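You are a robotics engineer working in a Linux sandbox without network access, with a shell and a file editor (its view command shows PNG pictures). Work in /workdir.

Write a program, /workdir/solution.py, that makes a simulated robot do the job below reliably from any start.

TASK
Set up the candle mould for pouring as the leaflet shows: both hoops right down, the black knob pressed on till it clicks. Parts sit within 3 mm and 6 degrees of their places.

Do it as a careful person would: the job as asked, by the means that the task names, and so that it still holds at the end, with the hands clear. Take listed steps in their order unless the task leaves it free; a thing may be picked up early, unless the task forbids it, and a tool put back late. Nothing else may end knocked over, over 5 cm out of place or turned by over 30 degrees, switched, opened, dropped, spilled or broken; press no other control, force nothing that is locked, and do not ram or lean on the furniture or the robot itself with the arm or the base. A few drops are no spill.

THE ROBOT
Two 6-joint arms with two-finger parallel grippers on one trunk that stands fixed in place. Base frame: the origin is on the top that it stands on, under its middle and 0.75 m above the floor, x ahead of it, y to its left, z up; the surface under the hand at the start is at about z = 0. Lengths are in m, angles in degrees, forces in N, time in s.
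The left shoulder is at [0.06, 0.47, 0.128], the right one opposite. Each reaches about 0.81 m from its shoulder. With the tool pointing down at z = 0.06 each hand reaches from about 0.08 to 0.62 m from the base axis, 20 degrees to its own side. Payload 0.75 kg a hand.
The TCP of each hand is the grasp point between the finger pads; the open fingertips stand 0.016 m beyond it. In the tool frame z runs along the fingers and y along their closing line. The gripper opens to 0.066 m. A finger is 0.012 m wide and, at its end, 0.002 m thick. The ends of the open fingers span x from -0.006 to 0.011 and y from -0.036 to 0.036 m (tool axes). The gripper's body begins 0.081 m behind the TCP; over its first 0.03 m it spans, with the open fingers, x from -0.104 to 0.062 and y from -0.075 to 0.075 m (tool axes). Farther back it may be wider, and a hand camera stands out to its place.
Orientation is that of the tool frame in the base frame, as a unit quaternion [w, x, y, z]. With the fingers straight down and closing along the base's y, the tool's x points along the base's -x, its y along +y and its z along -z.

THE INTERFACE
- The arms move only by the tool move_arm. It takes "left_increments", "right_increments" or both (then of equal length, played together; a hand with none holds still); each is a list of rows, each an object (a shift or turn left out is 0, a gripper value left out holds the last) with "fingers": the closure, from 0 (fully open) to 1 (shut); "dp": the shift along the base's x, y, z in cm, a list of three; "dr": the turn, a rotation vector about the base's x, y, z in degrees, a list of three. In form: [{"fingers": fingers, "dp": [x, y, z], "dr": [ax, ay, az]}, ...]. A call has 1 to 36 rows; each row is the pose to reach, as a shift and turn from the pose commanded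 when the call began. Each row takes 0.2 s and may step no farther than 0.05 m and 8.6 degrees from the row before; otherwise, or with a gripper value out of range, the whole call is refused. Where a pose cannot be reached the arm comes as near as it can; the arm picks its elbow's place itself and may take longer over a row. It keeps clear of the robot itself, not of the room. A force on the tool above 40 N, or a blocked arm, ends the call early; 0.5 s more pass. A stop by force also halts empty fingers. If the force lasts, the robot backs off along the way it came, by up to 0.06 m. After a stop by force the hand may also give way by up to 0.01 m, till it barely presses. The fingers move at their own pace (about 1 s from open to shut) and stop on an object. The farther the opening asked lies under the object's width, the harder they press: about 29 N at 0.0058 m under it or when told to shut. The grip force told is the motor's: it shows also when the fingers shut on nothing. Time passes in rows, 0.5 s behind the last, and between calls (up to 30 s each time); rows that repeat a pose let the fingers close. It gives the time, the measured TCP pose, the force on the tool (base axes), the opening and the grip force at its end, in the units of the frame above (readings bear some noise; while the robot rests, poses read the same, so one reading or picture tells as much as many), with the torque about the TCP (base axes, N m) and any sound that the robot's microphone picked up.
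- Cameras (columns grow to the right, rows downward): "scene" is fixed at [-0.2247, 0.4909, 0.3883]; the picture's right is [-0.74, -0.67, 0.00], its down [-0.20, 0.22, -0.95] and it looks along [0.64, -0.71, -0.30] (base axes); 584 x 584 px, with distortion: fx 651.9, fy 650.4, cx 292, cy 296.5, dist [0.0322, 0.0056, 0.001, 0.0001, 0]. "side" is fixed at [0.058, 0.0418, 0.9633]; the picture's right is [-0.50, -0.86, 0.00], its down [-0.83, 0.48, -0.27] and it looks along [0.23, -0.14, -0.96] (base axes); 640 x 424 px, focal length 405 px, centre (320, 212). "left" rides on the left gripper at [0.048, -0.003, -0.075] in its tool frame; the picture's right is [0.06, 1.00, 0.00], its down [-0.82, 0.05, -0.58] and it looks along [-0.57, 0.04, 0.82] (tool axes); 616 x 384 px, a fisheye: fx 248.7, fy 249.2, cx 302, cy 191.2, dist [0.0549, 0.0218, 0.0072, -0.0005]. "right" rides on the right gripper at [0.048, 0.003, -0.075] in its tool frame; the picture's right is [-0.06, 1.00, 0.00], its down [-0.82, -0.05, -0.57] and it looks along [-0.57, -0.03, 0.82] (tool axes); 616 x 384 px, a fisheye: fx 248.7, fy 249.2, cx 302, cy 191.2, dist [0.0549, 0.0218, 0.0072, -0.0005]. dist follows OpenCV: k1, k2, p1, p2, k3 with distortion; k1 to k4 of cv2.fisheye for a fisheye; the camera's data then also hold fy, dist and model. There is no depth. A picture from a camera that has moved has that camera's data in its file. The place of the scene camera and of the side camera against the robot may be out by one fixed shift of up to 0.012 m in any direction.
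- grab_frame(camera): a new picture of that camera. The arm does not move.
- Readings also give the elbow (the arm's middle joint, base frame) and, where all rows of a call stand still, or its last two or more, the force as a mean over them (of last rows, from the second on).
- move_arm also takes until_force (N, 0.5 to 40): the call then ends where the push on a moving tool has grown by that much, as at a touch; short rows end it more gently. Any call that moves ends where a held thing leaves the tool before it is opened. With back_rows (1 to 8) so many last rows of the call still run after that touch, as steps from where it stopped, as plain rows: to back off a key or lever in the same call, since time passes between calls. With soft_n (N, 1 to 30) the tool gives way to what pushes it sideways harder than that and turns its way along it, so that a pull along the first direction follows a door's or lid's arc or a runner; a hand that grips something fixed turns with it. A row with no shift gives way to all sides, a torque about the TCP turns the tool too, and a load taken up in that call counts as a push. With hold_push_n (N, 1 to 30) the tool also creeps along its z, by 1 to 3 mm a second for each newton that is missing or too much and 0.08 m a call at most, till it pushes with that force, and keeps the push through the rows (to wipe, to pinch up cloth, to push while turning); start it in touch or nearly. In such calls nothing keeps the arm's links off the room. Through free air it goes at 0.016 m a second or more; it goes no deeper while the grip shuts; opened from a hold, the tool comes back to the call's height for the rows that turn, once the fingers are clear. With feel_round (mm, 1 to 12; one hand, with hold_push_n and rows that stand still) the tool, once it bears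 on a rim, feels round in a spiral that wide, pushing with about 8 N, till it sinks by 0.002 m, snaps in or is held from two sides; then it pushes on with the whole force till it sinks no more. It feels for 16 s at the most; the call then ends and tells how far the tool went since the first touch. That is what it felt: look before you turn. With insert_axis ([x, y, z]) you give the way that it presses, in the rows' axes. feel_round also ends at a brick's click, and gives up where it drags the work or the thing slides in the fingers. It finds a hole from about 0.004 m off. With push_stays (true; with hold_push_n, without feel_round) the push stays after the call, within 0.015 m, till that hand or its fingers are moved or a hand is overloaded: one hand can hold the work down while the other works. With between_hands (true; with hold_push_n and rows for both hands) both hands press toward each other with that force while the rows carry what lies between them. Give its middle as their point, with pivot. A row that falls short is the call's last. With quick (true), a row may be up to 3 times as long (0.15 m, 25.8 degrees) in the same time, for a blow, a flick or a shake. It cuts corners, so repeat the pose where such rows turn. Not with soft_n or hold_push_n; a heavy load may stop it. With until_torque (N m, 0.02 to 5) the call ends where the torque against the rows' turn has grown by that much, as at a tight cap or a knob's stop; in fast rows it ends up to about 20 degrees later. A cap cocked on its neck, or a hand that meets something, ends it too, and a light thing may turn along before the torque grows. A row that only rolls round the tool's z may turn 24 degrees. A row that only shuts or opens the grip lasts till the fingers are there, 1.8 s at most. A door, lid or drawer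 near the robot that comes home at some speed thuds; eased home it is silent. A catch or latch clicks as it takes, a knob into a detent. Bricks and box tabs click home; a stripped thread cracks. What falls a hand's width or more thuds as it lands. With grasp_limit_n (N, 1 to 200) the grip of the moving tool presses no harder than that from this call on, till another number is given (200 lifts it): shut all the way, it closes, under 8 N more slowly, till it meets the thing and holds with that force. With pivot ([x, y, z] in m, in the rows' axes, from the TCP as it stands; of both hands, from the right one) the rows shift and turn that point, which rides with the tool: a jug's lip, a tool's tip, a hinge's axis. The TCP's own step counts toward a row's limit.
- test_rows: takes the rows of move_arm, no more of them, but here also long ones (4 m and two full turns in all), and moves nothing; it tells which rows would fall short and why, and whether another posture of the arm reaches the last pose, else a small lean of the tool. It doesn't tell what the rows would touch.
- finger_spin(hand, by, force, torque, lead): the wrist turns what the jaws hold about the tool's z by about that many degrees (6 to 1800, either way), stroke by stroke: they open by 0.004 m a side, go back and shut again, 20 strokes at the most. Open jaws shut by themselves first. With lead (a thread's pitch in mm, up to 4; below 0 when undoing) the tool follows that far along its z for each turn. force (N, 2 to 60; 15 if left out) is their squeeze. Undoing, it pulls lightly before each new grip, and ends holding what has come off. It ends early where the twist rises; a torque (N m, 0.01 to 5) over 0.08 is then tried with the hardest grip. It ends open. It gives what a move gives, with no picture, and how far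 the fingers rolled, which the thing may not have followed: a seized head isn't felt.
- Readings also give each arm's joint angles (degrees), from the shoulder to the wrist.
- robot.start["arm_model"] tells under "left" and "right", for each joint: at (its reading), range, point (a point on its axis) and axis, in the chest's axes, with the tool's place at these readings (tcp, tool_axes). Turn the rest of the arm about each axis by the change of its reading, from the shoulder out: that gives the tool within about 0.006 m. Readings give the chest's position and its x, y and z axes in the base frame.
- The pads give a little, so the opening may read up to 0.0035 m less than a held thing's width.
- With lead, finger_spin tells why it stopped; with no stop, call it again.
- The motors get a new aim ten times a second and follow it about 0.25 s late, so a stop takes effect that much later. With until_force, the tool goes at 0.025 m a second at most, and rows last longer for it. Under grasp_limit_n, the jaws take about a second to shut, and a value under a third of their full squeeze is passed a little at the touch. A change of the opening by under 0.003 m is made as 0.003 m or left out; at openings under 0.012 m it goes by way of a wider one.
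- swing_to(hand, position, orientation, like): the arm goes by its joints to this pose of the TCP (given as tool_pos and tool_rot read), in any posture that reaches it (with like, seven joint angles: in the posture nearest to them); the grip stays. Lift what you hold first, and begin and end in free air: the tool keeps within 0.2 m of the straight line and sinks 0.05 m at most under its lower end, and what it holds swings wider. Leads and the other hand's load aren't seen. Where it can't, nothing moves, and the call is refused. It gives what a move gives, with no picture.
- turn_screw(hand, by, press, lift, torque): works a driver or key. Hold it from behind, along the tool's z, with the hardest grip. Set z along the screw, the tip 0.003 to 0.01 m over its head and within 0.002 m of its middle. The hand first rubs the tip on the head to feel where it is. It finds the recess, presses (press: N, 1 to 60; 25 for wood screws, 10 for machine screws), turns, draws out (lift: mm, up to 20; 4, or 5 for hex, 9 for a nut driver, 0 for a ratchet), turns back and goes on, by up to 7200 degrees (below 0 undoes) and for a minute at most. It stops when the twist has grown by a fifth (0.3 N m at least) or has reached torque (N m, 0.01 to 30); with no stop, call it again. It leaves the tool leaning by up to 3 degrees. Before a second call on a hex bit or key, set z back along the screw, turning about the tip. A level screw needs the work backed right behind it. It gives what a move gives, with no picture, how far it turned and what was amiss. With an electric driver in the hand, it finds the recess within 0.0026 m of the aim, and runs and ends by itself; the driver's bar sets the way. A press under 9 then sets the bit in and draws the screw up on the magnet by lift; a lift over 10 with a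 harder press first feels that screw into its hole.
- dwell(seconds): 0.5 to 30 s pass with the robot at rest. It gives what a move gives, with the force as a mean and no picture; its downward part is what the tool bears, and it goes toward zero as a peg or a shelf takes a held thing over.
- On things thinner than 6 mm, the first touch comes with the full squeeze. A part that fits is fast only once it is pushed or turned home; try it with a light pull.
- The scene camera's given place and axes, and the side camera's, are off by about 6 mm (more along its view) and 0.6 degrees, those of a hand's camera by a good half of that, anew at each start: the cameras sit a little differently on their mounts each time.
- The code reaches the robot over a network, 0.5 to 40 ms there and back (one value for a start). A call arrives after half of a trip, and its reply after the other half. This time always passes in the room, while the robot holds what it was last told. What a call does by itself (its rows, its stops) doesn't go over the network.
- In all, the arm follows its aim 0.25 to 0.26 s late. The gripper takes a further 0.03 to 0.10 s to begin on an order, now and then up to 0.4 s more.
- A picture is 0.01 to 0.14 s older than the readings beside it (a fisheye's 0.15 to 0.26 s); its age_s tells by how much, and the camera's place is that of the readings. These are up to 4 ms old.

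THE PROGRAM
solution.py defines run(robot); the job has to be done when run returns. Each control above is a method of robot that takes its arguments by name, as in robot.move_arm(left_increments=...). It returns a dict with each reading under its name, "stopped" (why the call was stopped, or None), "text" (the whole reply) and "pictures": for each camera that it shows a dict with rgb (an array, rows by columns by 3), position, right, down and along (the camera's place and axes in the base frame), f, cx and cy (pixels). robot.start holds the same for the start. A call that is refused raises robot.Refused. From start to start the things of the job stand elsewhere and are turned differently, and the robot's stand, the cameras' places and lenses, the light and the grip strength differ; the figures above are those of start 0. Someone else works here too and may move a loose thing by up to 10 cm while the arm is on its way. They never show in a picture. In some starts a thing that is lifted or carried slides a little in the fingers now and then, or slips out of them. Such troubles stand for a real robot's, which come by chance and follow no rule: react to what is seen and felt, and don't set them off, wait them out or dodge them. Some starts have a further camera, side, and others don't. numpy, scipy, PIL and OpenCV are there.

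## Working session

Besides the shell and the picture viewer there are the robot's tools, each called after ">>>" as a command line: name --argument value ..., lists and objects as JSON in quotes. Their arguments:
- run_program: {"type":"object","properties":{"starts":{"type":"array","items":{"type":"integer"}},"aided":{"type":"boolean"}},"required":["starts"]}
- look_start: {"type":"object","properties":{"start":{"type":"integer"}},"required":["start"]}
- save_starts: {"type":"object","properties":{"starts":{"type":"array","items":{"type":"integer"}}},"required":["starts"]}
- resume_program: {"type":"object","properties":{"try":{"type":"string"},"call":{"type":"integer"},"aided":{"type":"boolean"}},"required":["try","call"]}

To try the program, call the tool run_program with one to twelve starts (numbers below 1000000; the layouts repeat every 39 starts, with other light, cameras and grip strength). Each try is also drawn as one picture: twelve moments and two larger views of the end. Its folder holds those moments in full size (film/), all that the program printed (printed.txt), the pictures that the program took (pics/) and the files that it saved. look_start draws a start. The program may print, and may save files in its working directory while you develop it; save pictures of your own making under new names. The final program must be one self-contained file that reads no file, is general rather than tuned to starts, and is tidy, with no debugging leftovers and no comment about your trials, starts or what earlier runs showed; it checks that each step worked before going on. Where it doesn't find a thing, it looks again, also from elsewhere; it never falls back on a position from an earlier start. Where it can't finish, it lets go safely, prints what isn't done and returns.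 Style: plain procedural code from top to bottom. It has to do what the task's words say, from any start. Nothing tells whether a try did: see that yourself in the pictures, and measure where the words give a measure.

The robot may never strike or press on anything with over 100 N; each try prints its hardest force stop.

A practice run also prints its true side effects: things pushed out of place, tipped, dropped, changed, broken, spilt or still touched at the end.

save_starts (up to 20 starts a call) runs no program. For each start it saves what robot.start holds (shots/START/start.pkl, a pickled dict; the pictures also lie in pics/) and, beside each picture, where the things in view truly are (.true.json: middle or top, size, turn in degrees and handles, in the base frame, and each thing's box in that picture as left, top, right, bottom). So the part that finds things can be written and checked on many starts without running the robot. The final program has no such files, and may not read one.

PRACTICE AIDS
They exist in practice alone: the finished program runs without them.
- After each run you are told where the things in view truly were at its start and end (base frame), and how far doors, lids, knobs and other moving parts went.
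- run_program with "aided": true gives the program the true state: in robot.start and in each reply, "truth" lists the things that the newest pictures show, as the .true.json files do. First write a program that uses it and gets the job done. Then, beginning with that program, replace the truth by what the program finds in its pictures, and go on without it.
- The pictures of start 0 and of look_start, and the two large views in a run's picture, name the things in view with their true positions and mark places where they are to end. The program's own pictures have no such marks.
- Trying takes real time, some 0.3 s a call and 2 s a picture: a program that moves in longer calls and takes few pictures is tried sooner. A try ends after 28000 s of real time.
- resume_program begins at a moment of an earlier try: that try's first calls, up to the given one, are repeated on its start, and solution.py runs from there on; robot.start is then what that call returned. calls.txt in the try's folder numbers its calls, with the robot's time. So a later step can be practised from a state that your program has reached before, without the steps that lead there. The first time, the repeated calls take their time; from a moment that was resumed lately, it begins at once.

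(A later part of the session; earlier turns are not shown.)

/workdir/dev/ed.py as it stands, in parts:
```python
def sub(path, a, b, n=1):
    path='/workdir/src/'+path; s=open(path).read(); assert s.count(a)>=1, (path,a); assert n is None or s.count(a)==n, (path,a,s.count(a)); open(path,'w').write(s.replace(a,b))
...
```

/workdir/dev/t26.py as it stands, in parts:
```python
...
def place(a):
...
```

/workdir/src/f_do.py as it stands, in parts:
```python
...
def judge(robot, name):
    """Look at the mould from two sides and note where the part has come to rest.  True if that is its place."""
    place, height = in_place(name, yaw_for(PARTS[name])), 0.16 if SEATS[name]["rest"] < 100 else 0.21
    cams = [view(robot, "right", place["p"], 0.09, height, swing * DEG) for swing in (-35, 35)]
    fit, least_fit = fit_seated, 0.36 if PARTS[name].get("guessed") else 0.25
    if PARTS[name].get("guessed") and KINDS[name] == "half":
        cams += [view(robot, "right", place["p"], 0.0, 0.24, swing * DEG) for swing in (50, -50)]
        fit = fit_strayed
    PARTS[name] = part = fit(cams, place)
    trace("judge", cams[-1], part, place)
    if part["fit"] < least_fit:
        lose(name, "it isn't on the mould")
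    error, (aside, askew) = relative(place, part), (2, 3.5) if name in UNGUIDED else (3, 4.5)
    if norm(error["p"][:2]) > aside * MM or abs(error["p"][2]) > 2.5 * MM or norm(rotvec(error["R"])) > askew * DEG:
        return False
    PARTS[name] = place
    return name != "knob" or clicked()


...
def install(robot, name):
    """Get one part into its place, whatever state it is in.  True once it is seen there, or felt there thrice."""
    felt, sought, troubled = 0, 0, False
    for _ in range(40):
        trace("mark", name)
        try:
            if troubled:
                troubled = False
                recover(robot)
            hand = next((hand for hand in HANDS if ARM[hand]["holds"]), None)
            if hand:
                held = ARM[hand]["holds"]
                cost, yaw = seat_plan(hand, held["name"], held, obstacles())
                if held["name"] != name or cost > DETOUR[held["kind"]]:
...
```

```bash
cd /workdir/dev; cat > /tmp/e4.py <<'E'
from ed import *
sub('f_do.py','''    """Get one part into its place, whatever state it is in.  True once it is seen there, or felt there thrice."""
''','''    """Get one part into its place, whatever state it is in.  True once it is seen there, or felt there thrice.

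    A perched half is lifted out and seated anew; as the second may have pushed the first, that is seen to in between.
    """
''')
sub('f_do.py','''    """Look at the mould from two sides and note where the part has come to rest.  True if that is its place."""
''','''    """Look at the mould from two sides and note where the part has come to rest.  True if that is its place.

    A half that has dropped there is looked at from above as well.
    """
''')
E
PYTHONPATH=. python3 /tmp/e4.py; cd ..; ./final.sh; python3 dev/unused.py; awk 'length>120' solution.py; grep -n "trace(\|TEST\|_note\|open(" solution.py; python3 -c "import solution"; cp -r src src_066; cp solution.py src_066/final_066.py; diff src_059/final_059.py solution.py
```

```text
unused globals {'run'}
lattice UNDEFINED {'axes'}
obstacles UNDEFINED {'without'}
737:    doubt = np.sqrt(np.trace(cov[:3, :3])) / DEG
243a244
> HALF_TOP = [lathe([(18, 99.9), (21, 99.9), (21, 100), (18, 100)], "steel", half=True)]
1280a1282,1286
> def perched(part):
>     """Whether a part is a half that stands on the socket's rim.  It may be caught in the other, but for its top."""
>     return part["kind"] == "half" and part["p"][2] > BASE_TOP + 4 * MM
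> 
> 
1290c1296,1297
<             groups += [[grip(kind, yaw, 0, (8, 0, 90), 42, slack, cost)] for yaw in (0, 180)]
---
>             pinch = (10, 0, 98) if perched(part) else (8, 0, 90)
>             groups += [[grip(kind, yaw, 0, pinch, 42, slack, cost)] for yaw in (0, 180)]
1867a1875,1893
> def fit_strayed(cams, place):
>     """Fit a half that has slipped onto the base, where it may stand aside, high, turned and leaning: its top first."""
>     others, top, still = surroundings(None, place["name"]), HALF_TOP[0]["mid"], np.zeros((1, 3))
> 
>     def best_fit(guesses):
>         fits = [refine(cams, part, others, spread(3, 2), FINE, top) for part in guesses]
>         return max(fits, key=lambda part: part["support"] * part["fit"])
> 
>     shifts = lattice(span(18, 1), span(18, 1), np.arange(0, 11, 2)) * MM
>     rims = [dict(place, solids=HALF_TOP, R=rz(spin * DEG) @ place["R"]) for spin in span(60, 10)]
>     rim = best_fit(best_shift(cams, rim, others, rim["p"], still, shifts) for rim in rims)
>     peak, nudges = world(rim, top), lattice(span(3, 1), span(3, 1), span(6, 2)) * DEG
>     plumb = dict(place, p=peak - top, R=rz(yaw_of(rim)))
>     halves = [turned(plumb, R, peak) for R in turn(lattice(span(6, 6), span(6, 6), span(12, 12)) * DEG)]
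>     best = best_fit(best_shift(cams, half, others, peak, nudges, still) for half in halves)
>     seated = fit_seated(cams, place)
>     return best if clearly_better(best, seated, 1.05) else seated
> 
> 
1869c1895,1898
<     """Look at the mould from two sides and note where the part has come to rest.  True if that is its place."""
---
>     """Look at the mould from two sides and note where the part has come to rest.  True if that is its place.
> 
>     A half that has dropped there is looked at from above as well.
>     """
1872,1873c1901,1905
<     least_fit = 0.36 if PARTS[name].get("guessed") else 0.25
<     PARTS[name] = part = fit_seated(cams, place)
---
>     fit, least_fit = fit_seated, 0.36 if PARTS[name].get("guessed") else 0.25
>     if PARTS[name].get("guessed") and KINDS[name] == "half":
>         cams += [view(robot, "right", place["p"], 0.0, 0.24, swing * DEG) for swing in (50, -50)]
>         fit = fit_strayed
>     PARTS[name] = part = fit(cams, place)
1951c1983,1986
<     """Get one part into its place, whatever state it is in.  True once it is seen there, or felt there thrice."""
---
>     """Get one part into its place, whatever state it is in.  True once it is seen there, or felt there thrice.
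> 
>     A perched half is lifted out and seated anew; as the second may have pushed the first, that is seen to in between.
>     """
1977a2013,2016
>             elif perched(PARTS[name]):
>                 back_off(robot, grasp(robot, name))
>                 if name == "second half" and not install(robot, "first half"):
>                     break
```

>>> run_program --starts '[837,853,855,856,859,865,872,879,885,890,900,906]'

```text
start 837: the program ran to its end; ended at 650 s after 262 calls; force stops 0; side effects: none; picture: runs/066_start837/film.png
truly, at the start (base frame, m): wick pin middle [0.326, 0.064, 0.087], turned -171.0 degrees; mould half middle [0.187, 0.001, 0.059], turned 89.0 degrees; mould half middle [0.202, 0.122, 0.059], turned 29.0 degrees; large hoop middle [0.265, -0.245, 0.017], turned -90.0 degrees; small hoop middle [0.173, -0.266, 0.017], turned -138.0 degrees; pouring collar middle [0.454, 0.04, 0.023], turned -167.0 degrees; centring bar middle [0.376, -0.405, 0.016], turned 151.0 degrees; wick knob middle [0.32, 0.202, 0.02], turned -33.0 degrees; tea towel middle [0.371, 0.5, 0.003], its own corners [[0.486, 0.667, 0.001], [0.481, 0.665, 0.003], [0.482, 0.659, 0.004], [0.482, 0.654, 0.006]], 26% lying open; mould base middle [0.315, -0.115, 0.022], turned -90.0 degrees; mould kit board middle [0.335, -0.115, 0.011], turned -90.0 degrees; mould leaflet middle [0.62, -0.115, 0.133], turned -90.0 degrees
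truly, at the end (base frame, m): wick pin middle [0.315, -0.115, 0.093], turned -169.0 degrees; mould half middle [0.315, -0.103, 0.075], turned 89.0 degrees; mould half middle [0.314, -0.126, 0.075], turned -91.0 degrees; large hoop middle [0.315, -0.114, 0.043], turned -30.0 degrees; small hoop middle [0.314, -0.115, 0.095], turned -136.0 degrees; pouring collar middle [0.315, -0.114, 0.127], turned -152.0 degrees; centring bar middle [0.315, -0.116, 0.148], turned -90.0 degrees; wick knob middle [0.315, -0.115, 0.168], turned -63.0 degrees; tea towel middle [0.371, 0.5, 0.003], its own corners [[0.486, 0.667, 0.001], [0.481, 0.665, 0.003], [0.482, 0.659, 0.004], [0.482, 0.654, 0.006]], 26% lying open; mould base middle [0.315, -0.115, 0.022], turned -90.0 degrees
bar: it isn't where it was
The mould is set up.

start 853: the program ran to its end; ended at 620 s after 254 calls; force stops 0; side effects: none; picture: runs/066_start853/film.png
truly, at the start (base frame, m): wick pin middle [0.473, -0.091, 0.087], turned -162.0 degrees; mould half middle [0.251, -0.075, 0.059], turned 119.0 degrees; mould half middle [0.279, 0.181, 0.059], turned 0.0 degrees; large hoop middle [0.27, -0.239, 0.017], turned -145.0 degrees; small hoop middle [0.276, -0.357, 0.017], turned -170.0 degrees; pouring collar middle [0.491, 0.082, 0.023], turned 172.0 degrees; centring bar middle [0.449, -0.395, 0.016], turned -115.0 degrees; wick knob middle [0.405, 0.149, 0.02], turned 166.0 degrees; mould base middle [0.365, -0.115, 0.022], turned -90.0 degrees; mould kit board middle [0.385, -0.115, 0.011], turned -90.0 degrees; mould leaflet middle [0.67, -0.115, 0.133], turned -90.0 degrees
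truly, at the end (base frame, m): wick pin middle [0.365, -0.115, 0.093], turned -160.0 degrees; mould half middle [0.365, -0.103, 0.075], turned 90.0 degrees; mould half middle [0.365, -0.126, 0.075], turned -90.0 degrees; large hoop middle [0.365, -0.115, 0.043], turned -145.0 degrees; small hoop middle [0.366, -0.115, 0.095], turned -156.0 degrees; pouring collar middle [0.366, -0.114, 0.127], turned 170.0 degrees; centring bar middle [0.365, -0.116, 0.148], turned -90.0 degrees; wick knob middle [0.365, -0.115, 0.168], turned 136.0 degrees; tea towel middle [0.422, 0.5, 0.003], its own corners [[0.536, 0.667, 0.001], [0.531, 0.665, 0.003], [0.532, 0.658, 0.004], [0.532, 0.654, 0.006]], 26% lying open
collar: it isn't where it was
The mould is set up.

start 855: the program ran to its end; ended at 627 s after 252 calls; force stops 0; side effects: none; picture: runs/066_start855/film.png
truly, at the start (base frame, m): wick pin middle [0.379, -0.268, 0.087], turned 180.0 degrees; mould half middle [0.26, 0.09, 0.059], turned 34.0 degrees; mould half middle [0.25, 0.023, 0.059], turned 91.0 degrees; large hoop middle [0.301, -0.218, 0.017], turned 76.0 degrees; small hoop middle [0.304, -0.387, 0.017], turned 85.0 degrees; pouring collar middle [0.497, -0.236, 0.023], turned -62.0 degrees; centring bar middle [0.475, -0.394, 0.016], turned -113.0 degrees; wick knob middle [0.464, 0.172, 0.02], turned -149.0 degrees; mould base middle [0.365, -0.115, 0.022], turned -90.0 degrees; mould kit board middle [0.385, -0.115, 0.011], turned -90.0 degrees; mould leaflet middle [0.67, -0.085, 0.133], turned -90.0 degrees
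truly, at the end (base frame, m): wick pin middle [0.365, -0.115, 0.093], turned -165.0 degrees; mould half middle [0.366, -0.127, 0.075], turned -89.0 degrees; mould half middle [0.365, -0.104, 0.075], turned 91.0 degrees; large hoop middle [0.365, -0.115, 0.043], turned -146.0 degrees; small hoop middle [0.365, -0.115, 0.095], turned 114.0 degrees; pouring collar middle [0.365, -0.115, 0.127], turned -16.0 degrees; centring bar middle [0.365, -0.115, 0.148], turned -90.0 degrees; wick knob middle [0.365, -0.115, 0.168], turned 166.0 degrees; tea towel middle [0.421, 0.5, 0.003], its own corners [[0.536, 0.667, 0.001], [0.531, 0.665, 0.003], [0.532, 0.659, 0.004], [0.532, 0.654, 0.006]], 26% lying open
The mould is set up.

start 856: the program ran to its end; ended at 669 s after 275 calls; force stops 0; side effects: none; picture: runs/066_start856/film.png
truly, at the start (base frame, m): wick pin middle [0.362, -0.024, 0.087], turned 100.0 degrees; mould half middle [0.229, 0.077, 0.059], turned 121.0 degrees; mould half middle [0.278, 0.149, 0.059], turned 87.0 degrees; large hoop middle [0.248, -0.179, 0.017], turned 83.0 degrees; small hoop middle [0.322, -0.296, 0.017], turned 138.0 degrees; pouring collar middle [0.484, -0.064, 0.023], turned 61.0 degrees; centring bar middle [0.442, -0.36, 0.016], turned 88.0 degrees; wick knob middle [0.358, 0.158, 0.02], turned 14.0 degrees; mould base middle [0.365, -0.115, 0.022], turned -90.0 degrees; mould kit board middle [0.385, -0.115, 0.011], turned -90.0 degrees; mould leaflet middle [0.67, -0.115, 0.133], turned -90.0 degrees; pillar candle middle [0.46, -0.08, 0.695], turned -90.0 degrees
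truly, at the end (base frame, m): wick pin middle [0.365, -0.115, 0.093], turned 86.0 degrees; mould half middle [0.365, -0.126, 0.075], turned -91.0 degrees; mould half middle [0.365, -0.104, 0.075], turned 89.0 degrees; large hoop middle [0.366, -0.115, 0.043], turned 36.0 degrees; small hoop middle [0.365, -0.115, 0.095], turned 160.0 degrees; pouring collar middle [0.365, -0.114, 0.127], turned 60.0 degrees; centring bar middle [0.365, -0.115, 0.148], turned 87.0 degrees; wick knob middle [0.365, -0.115, 0.168], turned -1.0 degrees; tea towel middle [0.421, 0.5, 0.003], its own corners [[0.536, 0.667, 0.001], [0.531, 0.665, 0.003], [0.532, 0.659, 0.004], [0.532, 0.654, 0.006]], 26% lying open
small hoop: it isn't where it was
The mould is set up.

start 859: the program ran to its end; ended at 637 s after 268 calls; force stops 0; side effects: none; picture: runs/066_start859/film.png
truly, at the start (base frame, m): wick pin middle [0.43, -0.009, 0.087], turned -45.0 degrees; mould half middle [0.286, 0.07, 0.059], turned -8.0 degrees; mould half middle [0.196, -0.203, 0.059], turned 141.0 degrees; large hoop middle [0.198, -0.299, 0.017], turned -140.0 degrees; small hoop middle [0.176, -0.39, 0.017], turned -95.0 degrees; pouring collar middle [0.436, -0.23, 0.023], turned -32.0 degrees; centring bar middle [0.436, -0.467, 0.016], turned -50.0 degrees; wick knob middle [0.407, 0.062, 0.02], turned -43.0 degrees; tea towel middle [0.372, 0.4, 0.003], its own corners [[0.486, 0.567, 0.001], [0.481, 0.565, 0.003], [0.482, 0.558, 0.004], [0.482, 0.554, 0.006]], 26% lying open; mould base middle [0.315, -0.215, 0.022], turned -90.0 degrees; mould kit board middle [0.335, -0.215, 0.011], turned -90.0 degrees
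truly, at the end (base frame, m): wick pin middle [0.315, -0.215, 0.093], turned -61.0 degrees; mould half middle [0.315, -0.227, 0.075], turned -90.0 degrees; mould half middle [0.315, -0.204, 0.075], turned 90.0 degrees; large hoop middle [0.316, -0.216, 0.043], turned 173.0 degrees; small hoop middle [0.314, -0.215, 0.095], turned -157.0 degrees; pouring collar middle [0.315, -0.216, 0.127], turned -2.0 degrees; centring bar middle [0.315, -0.215, 0.148], turned 90.0 degrees; wick knob middle [0.315, -0.215, 0.168], turned -58.0 degrees; tea towel middle [0.372, 0.4, 0.003], its own corners [[0.486, 0.567, 0.001], [0.481, 0.565, 0.003], [0.482, 0.558, 0.004], [0.482, 0.554, 0.006]], 26% lying open; mould base middle [0.315, -0.215, 0.022], turned -90.0 degrees; mould kit board middle [0.335, -0.215, 0.011], turned -90.0 degrees
small hoop: it has swung in the fingers
bar: it has swung in the fingers
bar: it has swung in the fingers
The mould is set up.

start 865: the program ran to its end; ended at 591 s after 231 calls; force stops 0; side effects: none; picture: runs/066_start865/film.png
truly, at the start (base frame, m): wick pin middle [0.487, 0.064, 0.087], turned 136.0 degrees; mould half middle [0.257, -0.131, 0.059], turned 175.0 degrees; mould half middle [0.224, 0.03, 0.059], turned 82.0 degrees; large hoop middle [0.303, -0.223, 0.017], turned 61.0 degrees; small hoop middle [0.243, -0.35, 0.017], turned -18.0 degrees; pouring collar middle [0.468, -0.222, 0.023], turned 100.0 degrees; centring bar middle [0.47, -0.398, 0.016], turned 124.0 degrees; wick knob middle [0.485, 0.149, 0.02], turned -12.0 degrees; mould base middle [0.365, -0.115, 0.022], turned -90.0 degrees; mould kit board middle [0.385, -0.115, 0.011], turned -90.0 degrees; mould leaflet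 middle [0.67, -0.115, 0.133], turned -90.0 degrees
truly, at the end (base frame, m): wick pin middle [0.366, -0.115, 0.093], turned 31.0 degrees; mould half middle [0.365, -0.104, 0.075], turned 89.0 degrees; mould half middle [0.365, -0.127, 0.075], turned -90.0 degrees; large hoop middle [0.365, -0.115, 0.043], turned 153.0 degrees; small hoop middle [0.366, -0.115, 0.095], turned -1.0 degrees; pouring collar middle [0.366, -0.114, 0.127], turned 130.0 degrees; centring bar middle [0.366, -0.115, 0.148], turned -90.0 degrees; wick knob middle [0.366, -0.115, 0.168], turned -58.0 degrees; tea towel middle [0.421, 0.5, 0.003], its own corners [[0.536, 0.667, 0.001], [0.531, 0.665, 0.003], [0.532, 0.659, 0.004], [0.532, 0.654, 0.006]], 26% lying open
The mould is set up.

start 872: the program ran to its end; ended at 2567 s after 1583 calls; force stops 0; side effects: mould leaflet is still touched; picture: runs/066_start872/film.png
truly, at the start (base frame, m): wick pin middle [0.307, 0.041, 0.02], turned -119.0 degrees; mould half middle [0.277, 0.103, 0.059], turned -87.0 degrees; mould half middle [0.248, -0.105, 0.059], turned 140.0 degrees; large hoop middle [0.232, -0.221, 0.017], turned 19.0 degrees; small hoop middle [0.321, -0.289, 0.017], turned -96.0 degrees; pouring collar middle [0.522, -0.224, 0.023], turned 72.0 degrees; centring bar middle [0.429, -0.433, 0.016], turned -26.0 degrees; wick knob middle [0.413, 0.201, 0.02], turned 61.0 degrees; mould base middle [0.365, -0.115, 0.022], turned -90.0 degrees; mould kit board middle [0.385, -0.115, 0.011], turned -90.0 degrees; mould leaflet middle [0.67, -0.115, 0.133], turned -90.0 degrees
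truly, at the end (base frame, m): wick pin middle [0.367, -0.114, 0.093], turned -30.0 degrees; mould half middle [0.278, 0.104, 0.059], turned -87.0 degrees; mould half middle [0.249, -0.105, 0.059], turned 140.0 degrees; large hoop middle [0.233, -0.221, 0.017], turned 19.0 degrees; small hoop middle [0.322, -0.289, 0.017], turned -96.0 degrees; pouring collar middle [0.523, -0.224, 0.023], turned 72.0 degrees; centring bar middle [0.43, -0.433, 0.016], turned -26.0 degrees; wick knob middle [0.414, 0.201, 0.02], turned 62.0 degrees; mould kit board middle [0.386, -0.115, 0.011], turned -90.0 degrees; mould base middle [0.367, -0.114, 0.022], turned -90.0 degrees; mould leaflet middle [0.676, -0.114, 0.133], turned -88.0 degrees; tea towel middle [0.422, 0.5, 0.003], its own corners [[0.536, 0.667, 0.001], [0.531, 0.665, 0.003], [0.532, 0.658, 0.004], [0.532, 0.654, 0.006]], 26% lying open
pin: it won't go down
pin: it won't go down
pin: it won't go down
pin: it won't go down
pin: it won't go down
pin: it won't go down
pin: it won't go down
pin: it won't go down
pin: it won't go down
pin: it won't go down
pin: it won't go down
pin: the right hand finds no clear way
pin: the right hand finds no clear way
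pin: the right hand finds no clear way
pin: the right hand finds no clear way
pin: the right hand finds no clear way
pin: the right hand finds no clear way
pin: the right hand finds no clear way
pin: the right hand finds no clear way
pin: the right hand finds no clear way
pin: the right hand finds no clear way
pin: the right hand finds no clear way
pin: the right hand finds no clear way
pin: the right hand finds no clear way
pin: the right hand finds no clear way
pin: the right hand finds no clear way
pin: the right hand finds no clear way
pin: the right hand finds no clear way
pin: the right hand finds no clear way
pin: the right hand finds no clear way
pin: the right hand finds no clear way
pin: the right hand finds no clear way
pin: the right hand finds no clear way
pin: the right hand finds no clear way
pin: the right hand finds no clear way
pin: the right hand finds no clear way
pin: the right hand finds no clear way
pin: the right hand finds no clear way
clearing up: the right hand finds no clear way
clearing up: the right hand finds no clear way
clearing up: the right hand finds no clear way
clearing up: the right hand finds no clear way
clearing up: the right hand finds no clear way
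Not done: pin, first half, second half, large hoop, small hoop, collar, bar, knob

start 879: the program ran to its end; ended at 598 s after 241 calls; force stops 0; side effects: none; picture: runs/066_start879/film.png
truly, at the start (base frame, m): wick pin middle [0.487, 0.025, 0.087], turned -35.0 degrees; mould half middle [0.224, -0.123, 0.059], turned -169.0 degrees; mould half middle [0.33, 0.165, 0.059], turned -107.0 degrees; large hoop middle [0.229, -0.237, 0.017], turned 154.0 degrees; small hoop middle [0.26, -0.363, 0.017], turned 131.0 degrees; pouring collar middle [0.468, -0.178, 0.023], turned 101.0 degrees; centring bar middle [0.466, -0.374, 0.016], turned -145.0 degrees; wick knob middle [0.453, 0.186, 0.02], turned -25.0 degrees; mould base middle [0.365, -0.115, 0.022], turned -90.0 degrees; mould kit board middle [0.385, -0.115, 0.011], turned -90.0 degrees; mould leaflet middle [0.67, -0.115, 0.133], turned -90.0 degrees; pillar candle middle [0.46, -0.08, 0.695], turned -90.0 degrees; candle dish middle [0.46, -0.01, 0.666], turned -90.0 degrees
truly, at the end (base frame, m): wick pin middle [0.365, -0.115, 0.093], turned -34.0 degrees; mould half middle [0.366, -0.103, 0.075], turned 90.0 degrees; mould half middle [0.366, -0.126, 0.075], turned -90.0 degrees; large hoop middle [0.366, -0.114, 0.043], turned 147.0 degrees; small hoop middle [0.365, -0.114, 0.095], turned 146.0 degrees; pouring collar middle [0.365, -0.115, 0.127], turned 147.0 degrees; centring bar middle [0.365, -0.116, 0.148], turned -90.0 degrees; wick knob middle [0.365, -0.115, 0.168], turned -69.0 degrees; tea towel middle [0.421, 0.5, 0.003], its own corners [[0.536, 0.667, 0.001], [0.531, 0.665, 0.003], [0.532, 0.659, 0.004], [0.532, 0.654, 0.006]], 26%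 lying open
The mould is set up.

start 885: the program ran to its end; ended at 606 s after 247 calls; force stops 0; side effects: none; picture: runs/066_start885/film.png
truly, at the start (base frame, m): wick pin middle [0.522, -0.185, 0.087], turned -170.0 degrees; mould half middle [0.272, -0.021, 0.059], turned -126.0 degrees; mould half middle [0.307, 0.054, 0.059], turned -76.0 degrees; large hoop middle [0.257, -0.201, 0.017], turned -30.0 degrees; small hoop middle [0.238, -0.366, 0.017], turned -143.0 degrees; pouring collar middle [0.485, -0.062, 0.023], turned -151.0 degrees; centring bar middle [0.363, -0.423, 0.016], turned 119.0 degrees; wick knob middle [0.479, 0.134, 0.02], turned -63.0 degrees; tea towel middle [0.422, 0.5, 0.003], its own corners [[0.536, 0.667, 0.001], [0.531, 0.665, 0.003], [0.532, 0.658, 0.004], [0.532, 0.654, 0.006]], 26% lying open; mould base middle [0.365, -0.115, 0.022], turned -90.0 degrees; mould kit board middle [0.385, -0.115, 0.011], turned -90.0 degrees
truly, at the end (base frame, m): wick pin middle [0.365, -0.115, 0.093], turned -155.0 degrees; mould half middle [0.365, -0.126, 0.075], turned -90.0 degrees; mould half middle [0.365, -0.103, 0.075], turned 90.0 degrees; large hoop middle [0.365, -0.115, 0.043], turned 45.0 degrees; small hoop middle [0.365, -0.115, 0.095], turned -129.0 degrees; pouring collar middle [0.366, -0.115, 0.127], turned -136.0 degrees; centring bar middle [0.365, -0.116, 0.148], turned -90.0 degrees; wick knob middle [0.365, -0.115, 0.168], turned -108.0 degrees; tea towel middle [0.422, 0.5, 0.003], its own corners [[0.536, 0.667, 0.001], [0.531, 0.665, 0.003], [0.532, 0.658, 0.004], [0.532, 0.654, 0.006]], 26% lying open; mould base middle [0.365, -0.115, 0.022], turned -90.0 degrees
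The mould is set up.

start 890: the program ran to its end; ended at 680 s after 269 calls; force stops 0; side effects: none; picture: runs/066_start890/film.png
truly, at the start (base frame, m): wick pin middle [0.459, -0.108, 0.02], turned 29.0 degrees; mould half middle [0.235, -0.066, 0.059], turned 27.0 degrees; mould half middle [0.335, 0.204, 0.059], turned -103.0 degrees; large hoop middle [0.234, -0.18, 0.017], turned 104.0 degrees; small hoop middle [0.258, -0.266, 0.017], turned 33.0 degrees; pouring collar middle [0.44, -0.228, 0.023], turned -114.0 degrees; centring bar middle [0.46, -0.373, 0.016], turned -39.0 degrees; wick knob middle [0.484, 0.139, 0.02], turned 156.0 degrees; mould base middle [0.365, -0.115, 0.022], turned -90.0 degrees; mould kit board middle [0.385, -0.115, 0.011], turned -90.0 degrees; mould leaflet middle [0.67, -0.115, 0.133], turned -90.0 degrees
truly, at the end (base frame, m): wick pin middle [0.365, -0.115, 0.093], turned 155.0 degrees; mould half middle [0.365, -0.126, 0.075], turned -91.0 degrees; mould half middle [0.366, -0.103, 0.075], turned 89.0 degrees; large hoop middle [0.366, -0.114, 0.043], turned 60.0 degrees; small hoop middle [0.366, -0.114, 0.095], turned 32.0 degrees; pouring collar middle [0.365, -0.115, 0.127], turned -129.0 degrees; centring bar middle [0.365, -0.115, 0.148], turned 89.0 degrees; wick knob middle [0.365, -0.115, 0.168], turned 116.0 degrees; tea towel middle [0.422, 0.5, 0.003], its own corners [[0.536, 0.667, 0.001], [0.531, 0.665, 0.003], [0.532, 0.658, 0.004], [0.532, 0.654, 0.006]], 26% lying open
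bar: the right arm was stopped: stopped in row 6 (right hand): the held thing left the tool; the commanded pose is now the measured one
The mould is set up.

start 900: the program ran to its end; ended at 565 s after 237 calls; force stops 0; side effects: none; picture: runs/066_start900/film.png
truly, at the start (base frame, m): wick pin middle [0.435, -0.157, 0.087], turned 83.0 degrees; mould half middle [0.179, -0.029, 0.059], turned -88.0 degrees; mould half middle [0.178, 0.077, 0.059], turned 162.0 degrees; large hoop middle [0.175, -0.257, 0.017], turned 175.0 degrees; small hoop middle [0.232, -0.402, 0.017], turned 128.0 degrees; pouring collar middle [0.475, -0.074, 0.023], turned -166.0 degrees; centring bar middle [0.373, -0.43, 0.016], turned 30.0 degrees; wick knob middle [0.353, 0.123, 0.02], turned -122.0 degrees; tea towel middle [0.371, 0.5, 0.003], its own corners [[0.486, 0.667, 0.001], [0.481, 0.665, 0.003], [0.482, 0.659, 0.004], [0.482, 0.654, 0.006]], 26% lying open; mould base middle [0.315, -0.115, 0.022], turned -90.0 degrees; mould kit board middle [0.335, -0.115, 0.011], turned -90.0 degrees
truly, at the end (base frame, m): wick pin middle [0.315, -0.115, 0.093], turned 101.0 degrees; mould half middle [0.315, -0.126, 0.075], turned -92.0 degrees; mould half middle [0.316, -0.103, 0.075], turned 89.0 degrees; large hoop middle [0.315, -0.114, 0.043], turned 176.0 degrees; small hoop middle [0.315, -0.115, 0.095], turned 160.0 degrees; pouring collar middle [0.315, -0.115, 0.127], turned -166.0 degrees; centring bar middle [0.315, -0.115, 0.148], turned 90.0 degrees; wick knob middle [0.315, -0.115, 0.168], turned -167.0 degrees; tea towel middle [0.371, 0.5, 0.003], its own corners [[0.486, 0.667, 0.001], [0.481, 0.665, 0.003], [0.482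, 0.659, 0.004], [0.482, 0.654, 0.006]], 26% lying open
small hoop: it isn't where it was
The mould is set up.

start 906: the program ran to its end; ended at 608 s after 252 calls; force stops 0; side effects: none; picture: runs/066_start906/film.png
truly, at the start (base frame, m): wick pin middle [0.474, -0.029, 0.087], turned 27.0 degrees; mould half middle [0.17, -0.085, 0.059], turned -40.0 degrees; mould half middle [0.21, 0.151, 0.059], turned -57.0 degrees; large hoop middle [0.186, -0.308, 0.017], turned 107.0 degrees; small hoop middle [0.298, -0.421, 0.017], turned -40.0 degrees; pouring collar middle [0.442, -0.266, 0.023], turned -56.0 degrees; centring bar middle [0.365, -0.34, 0.023], turned -90.0 degrees; wick knob middle [0.357, 0.128, 0.02], turned 82.0 degrees; tea towel middle [0.372, 0.5, 0.003], its own corners [[0.486, 0.667, 0.001], [0.481, 0.665, 0.003], [0.482, 0.658, 0.004], [0.482, 0.654, 0.006]], 26% lying open; mould base middle [0.315, -0.115, 0.022], turned -90.0 degrees; mould kit board middle [0.335, -0.115, 0.011], turned -90.0 degrees; mould leaflet middle [0.62, -0.115, 0.133], turned -90.0 degrees
truly, at the end (base frame, m): wick pin middle [0.315, -0.115, 0.093], turned 43.0 degrees; mould half middle [0.315, -0.127, 0.075], turned -91.0 degrees; mould half middle [0.316, -0.104, 0.075], turned 89.0 degrees; large hoop middle [0.316, -0.115, 0.043], turned 111.0 degrees; small hoop middle [0.316, -0.114, 0.095], turned 4.0 degrees; pouring collar middle [0.315, -0.115, 0.127], turned 4.0 degrees; centring bar middle [0.315, -0.115, 0.148], turned -90.0 degrees; wick knob middle [0.315, -0.115, 0.168], turned 52.0 degrees; tea towel middle [0.372, 0.5, 0.003], its own corners [[0.486, 0.667, 0.001], [0.481, 0.665, 0.003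], [0.482, 0.658, 0.004], [0.482, 0.654, 0.006]], 26% lying open; mould base middle [0.315, -0.115, 0.022], turned -90.0 degrees
The mould is set up.
```

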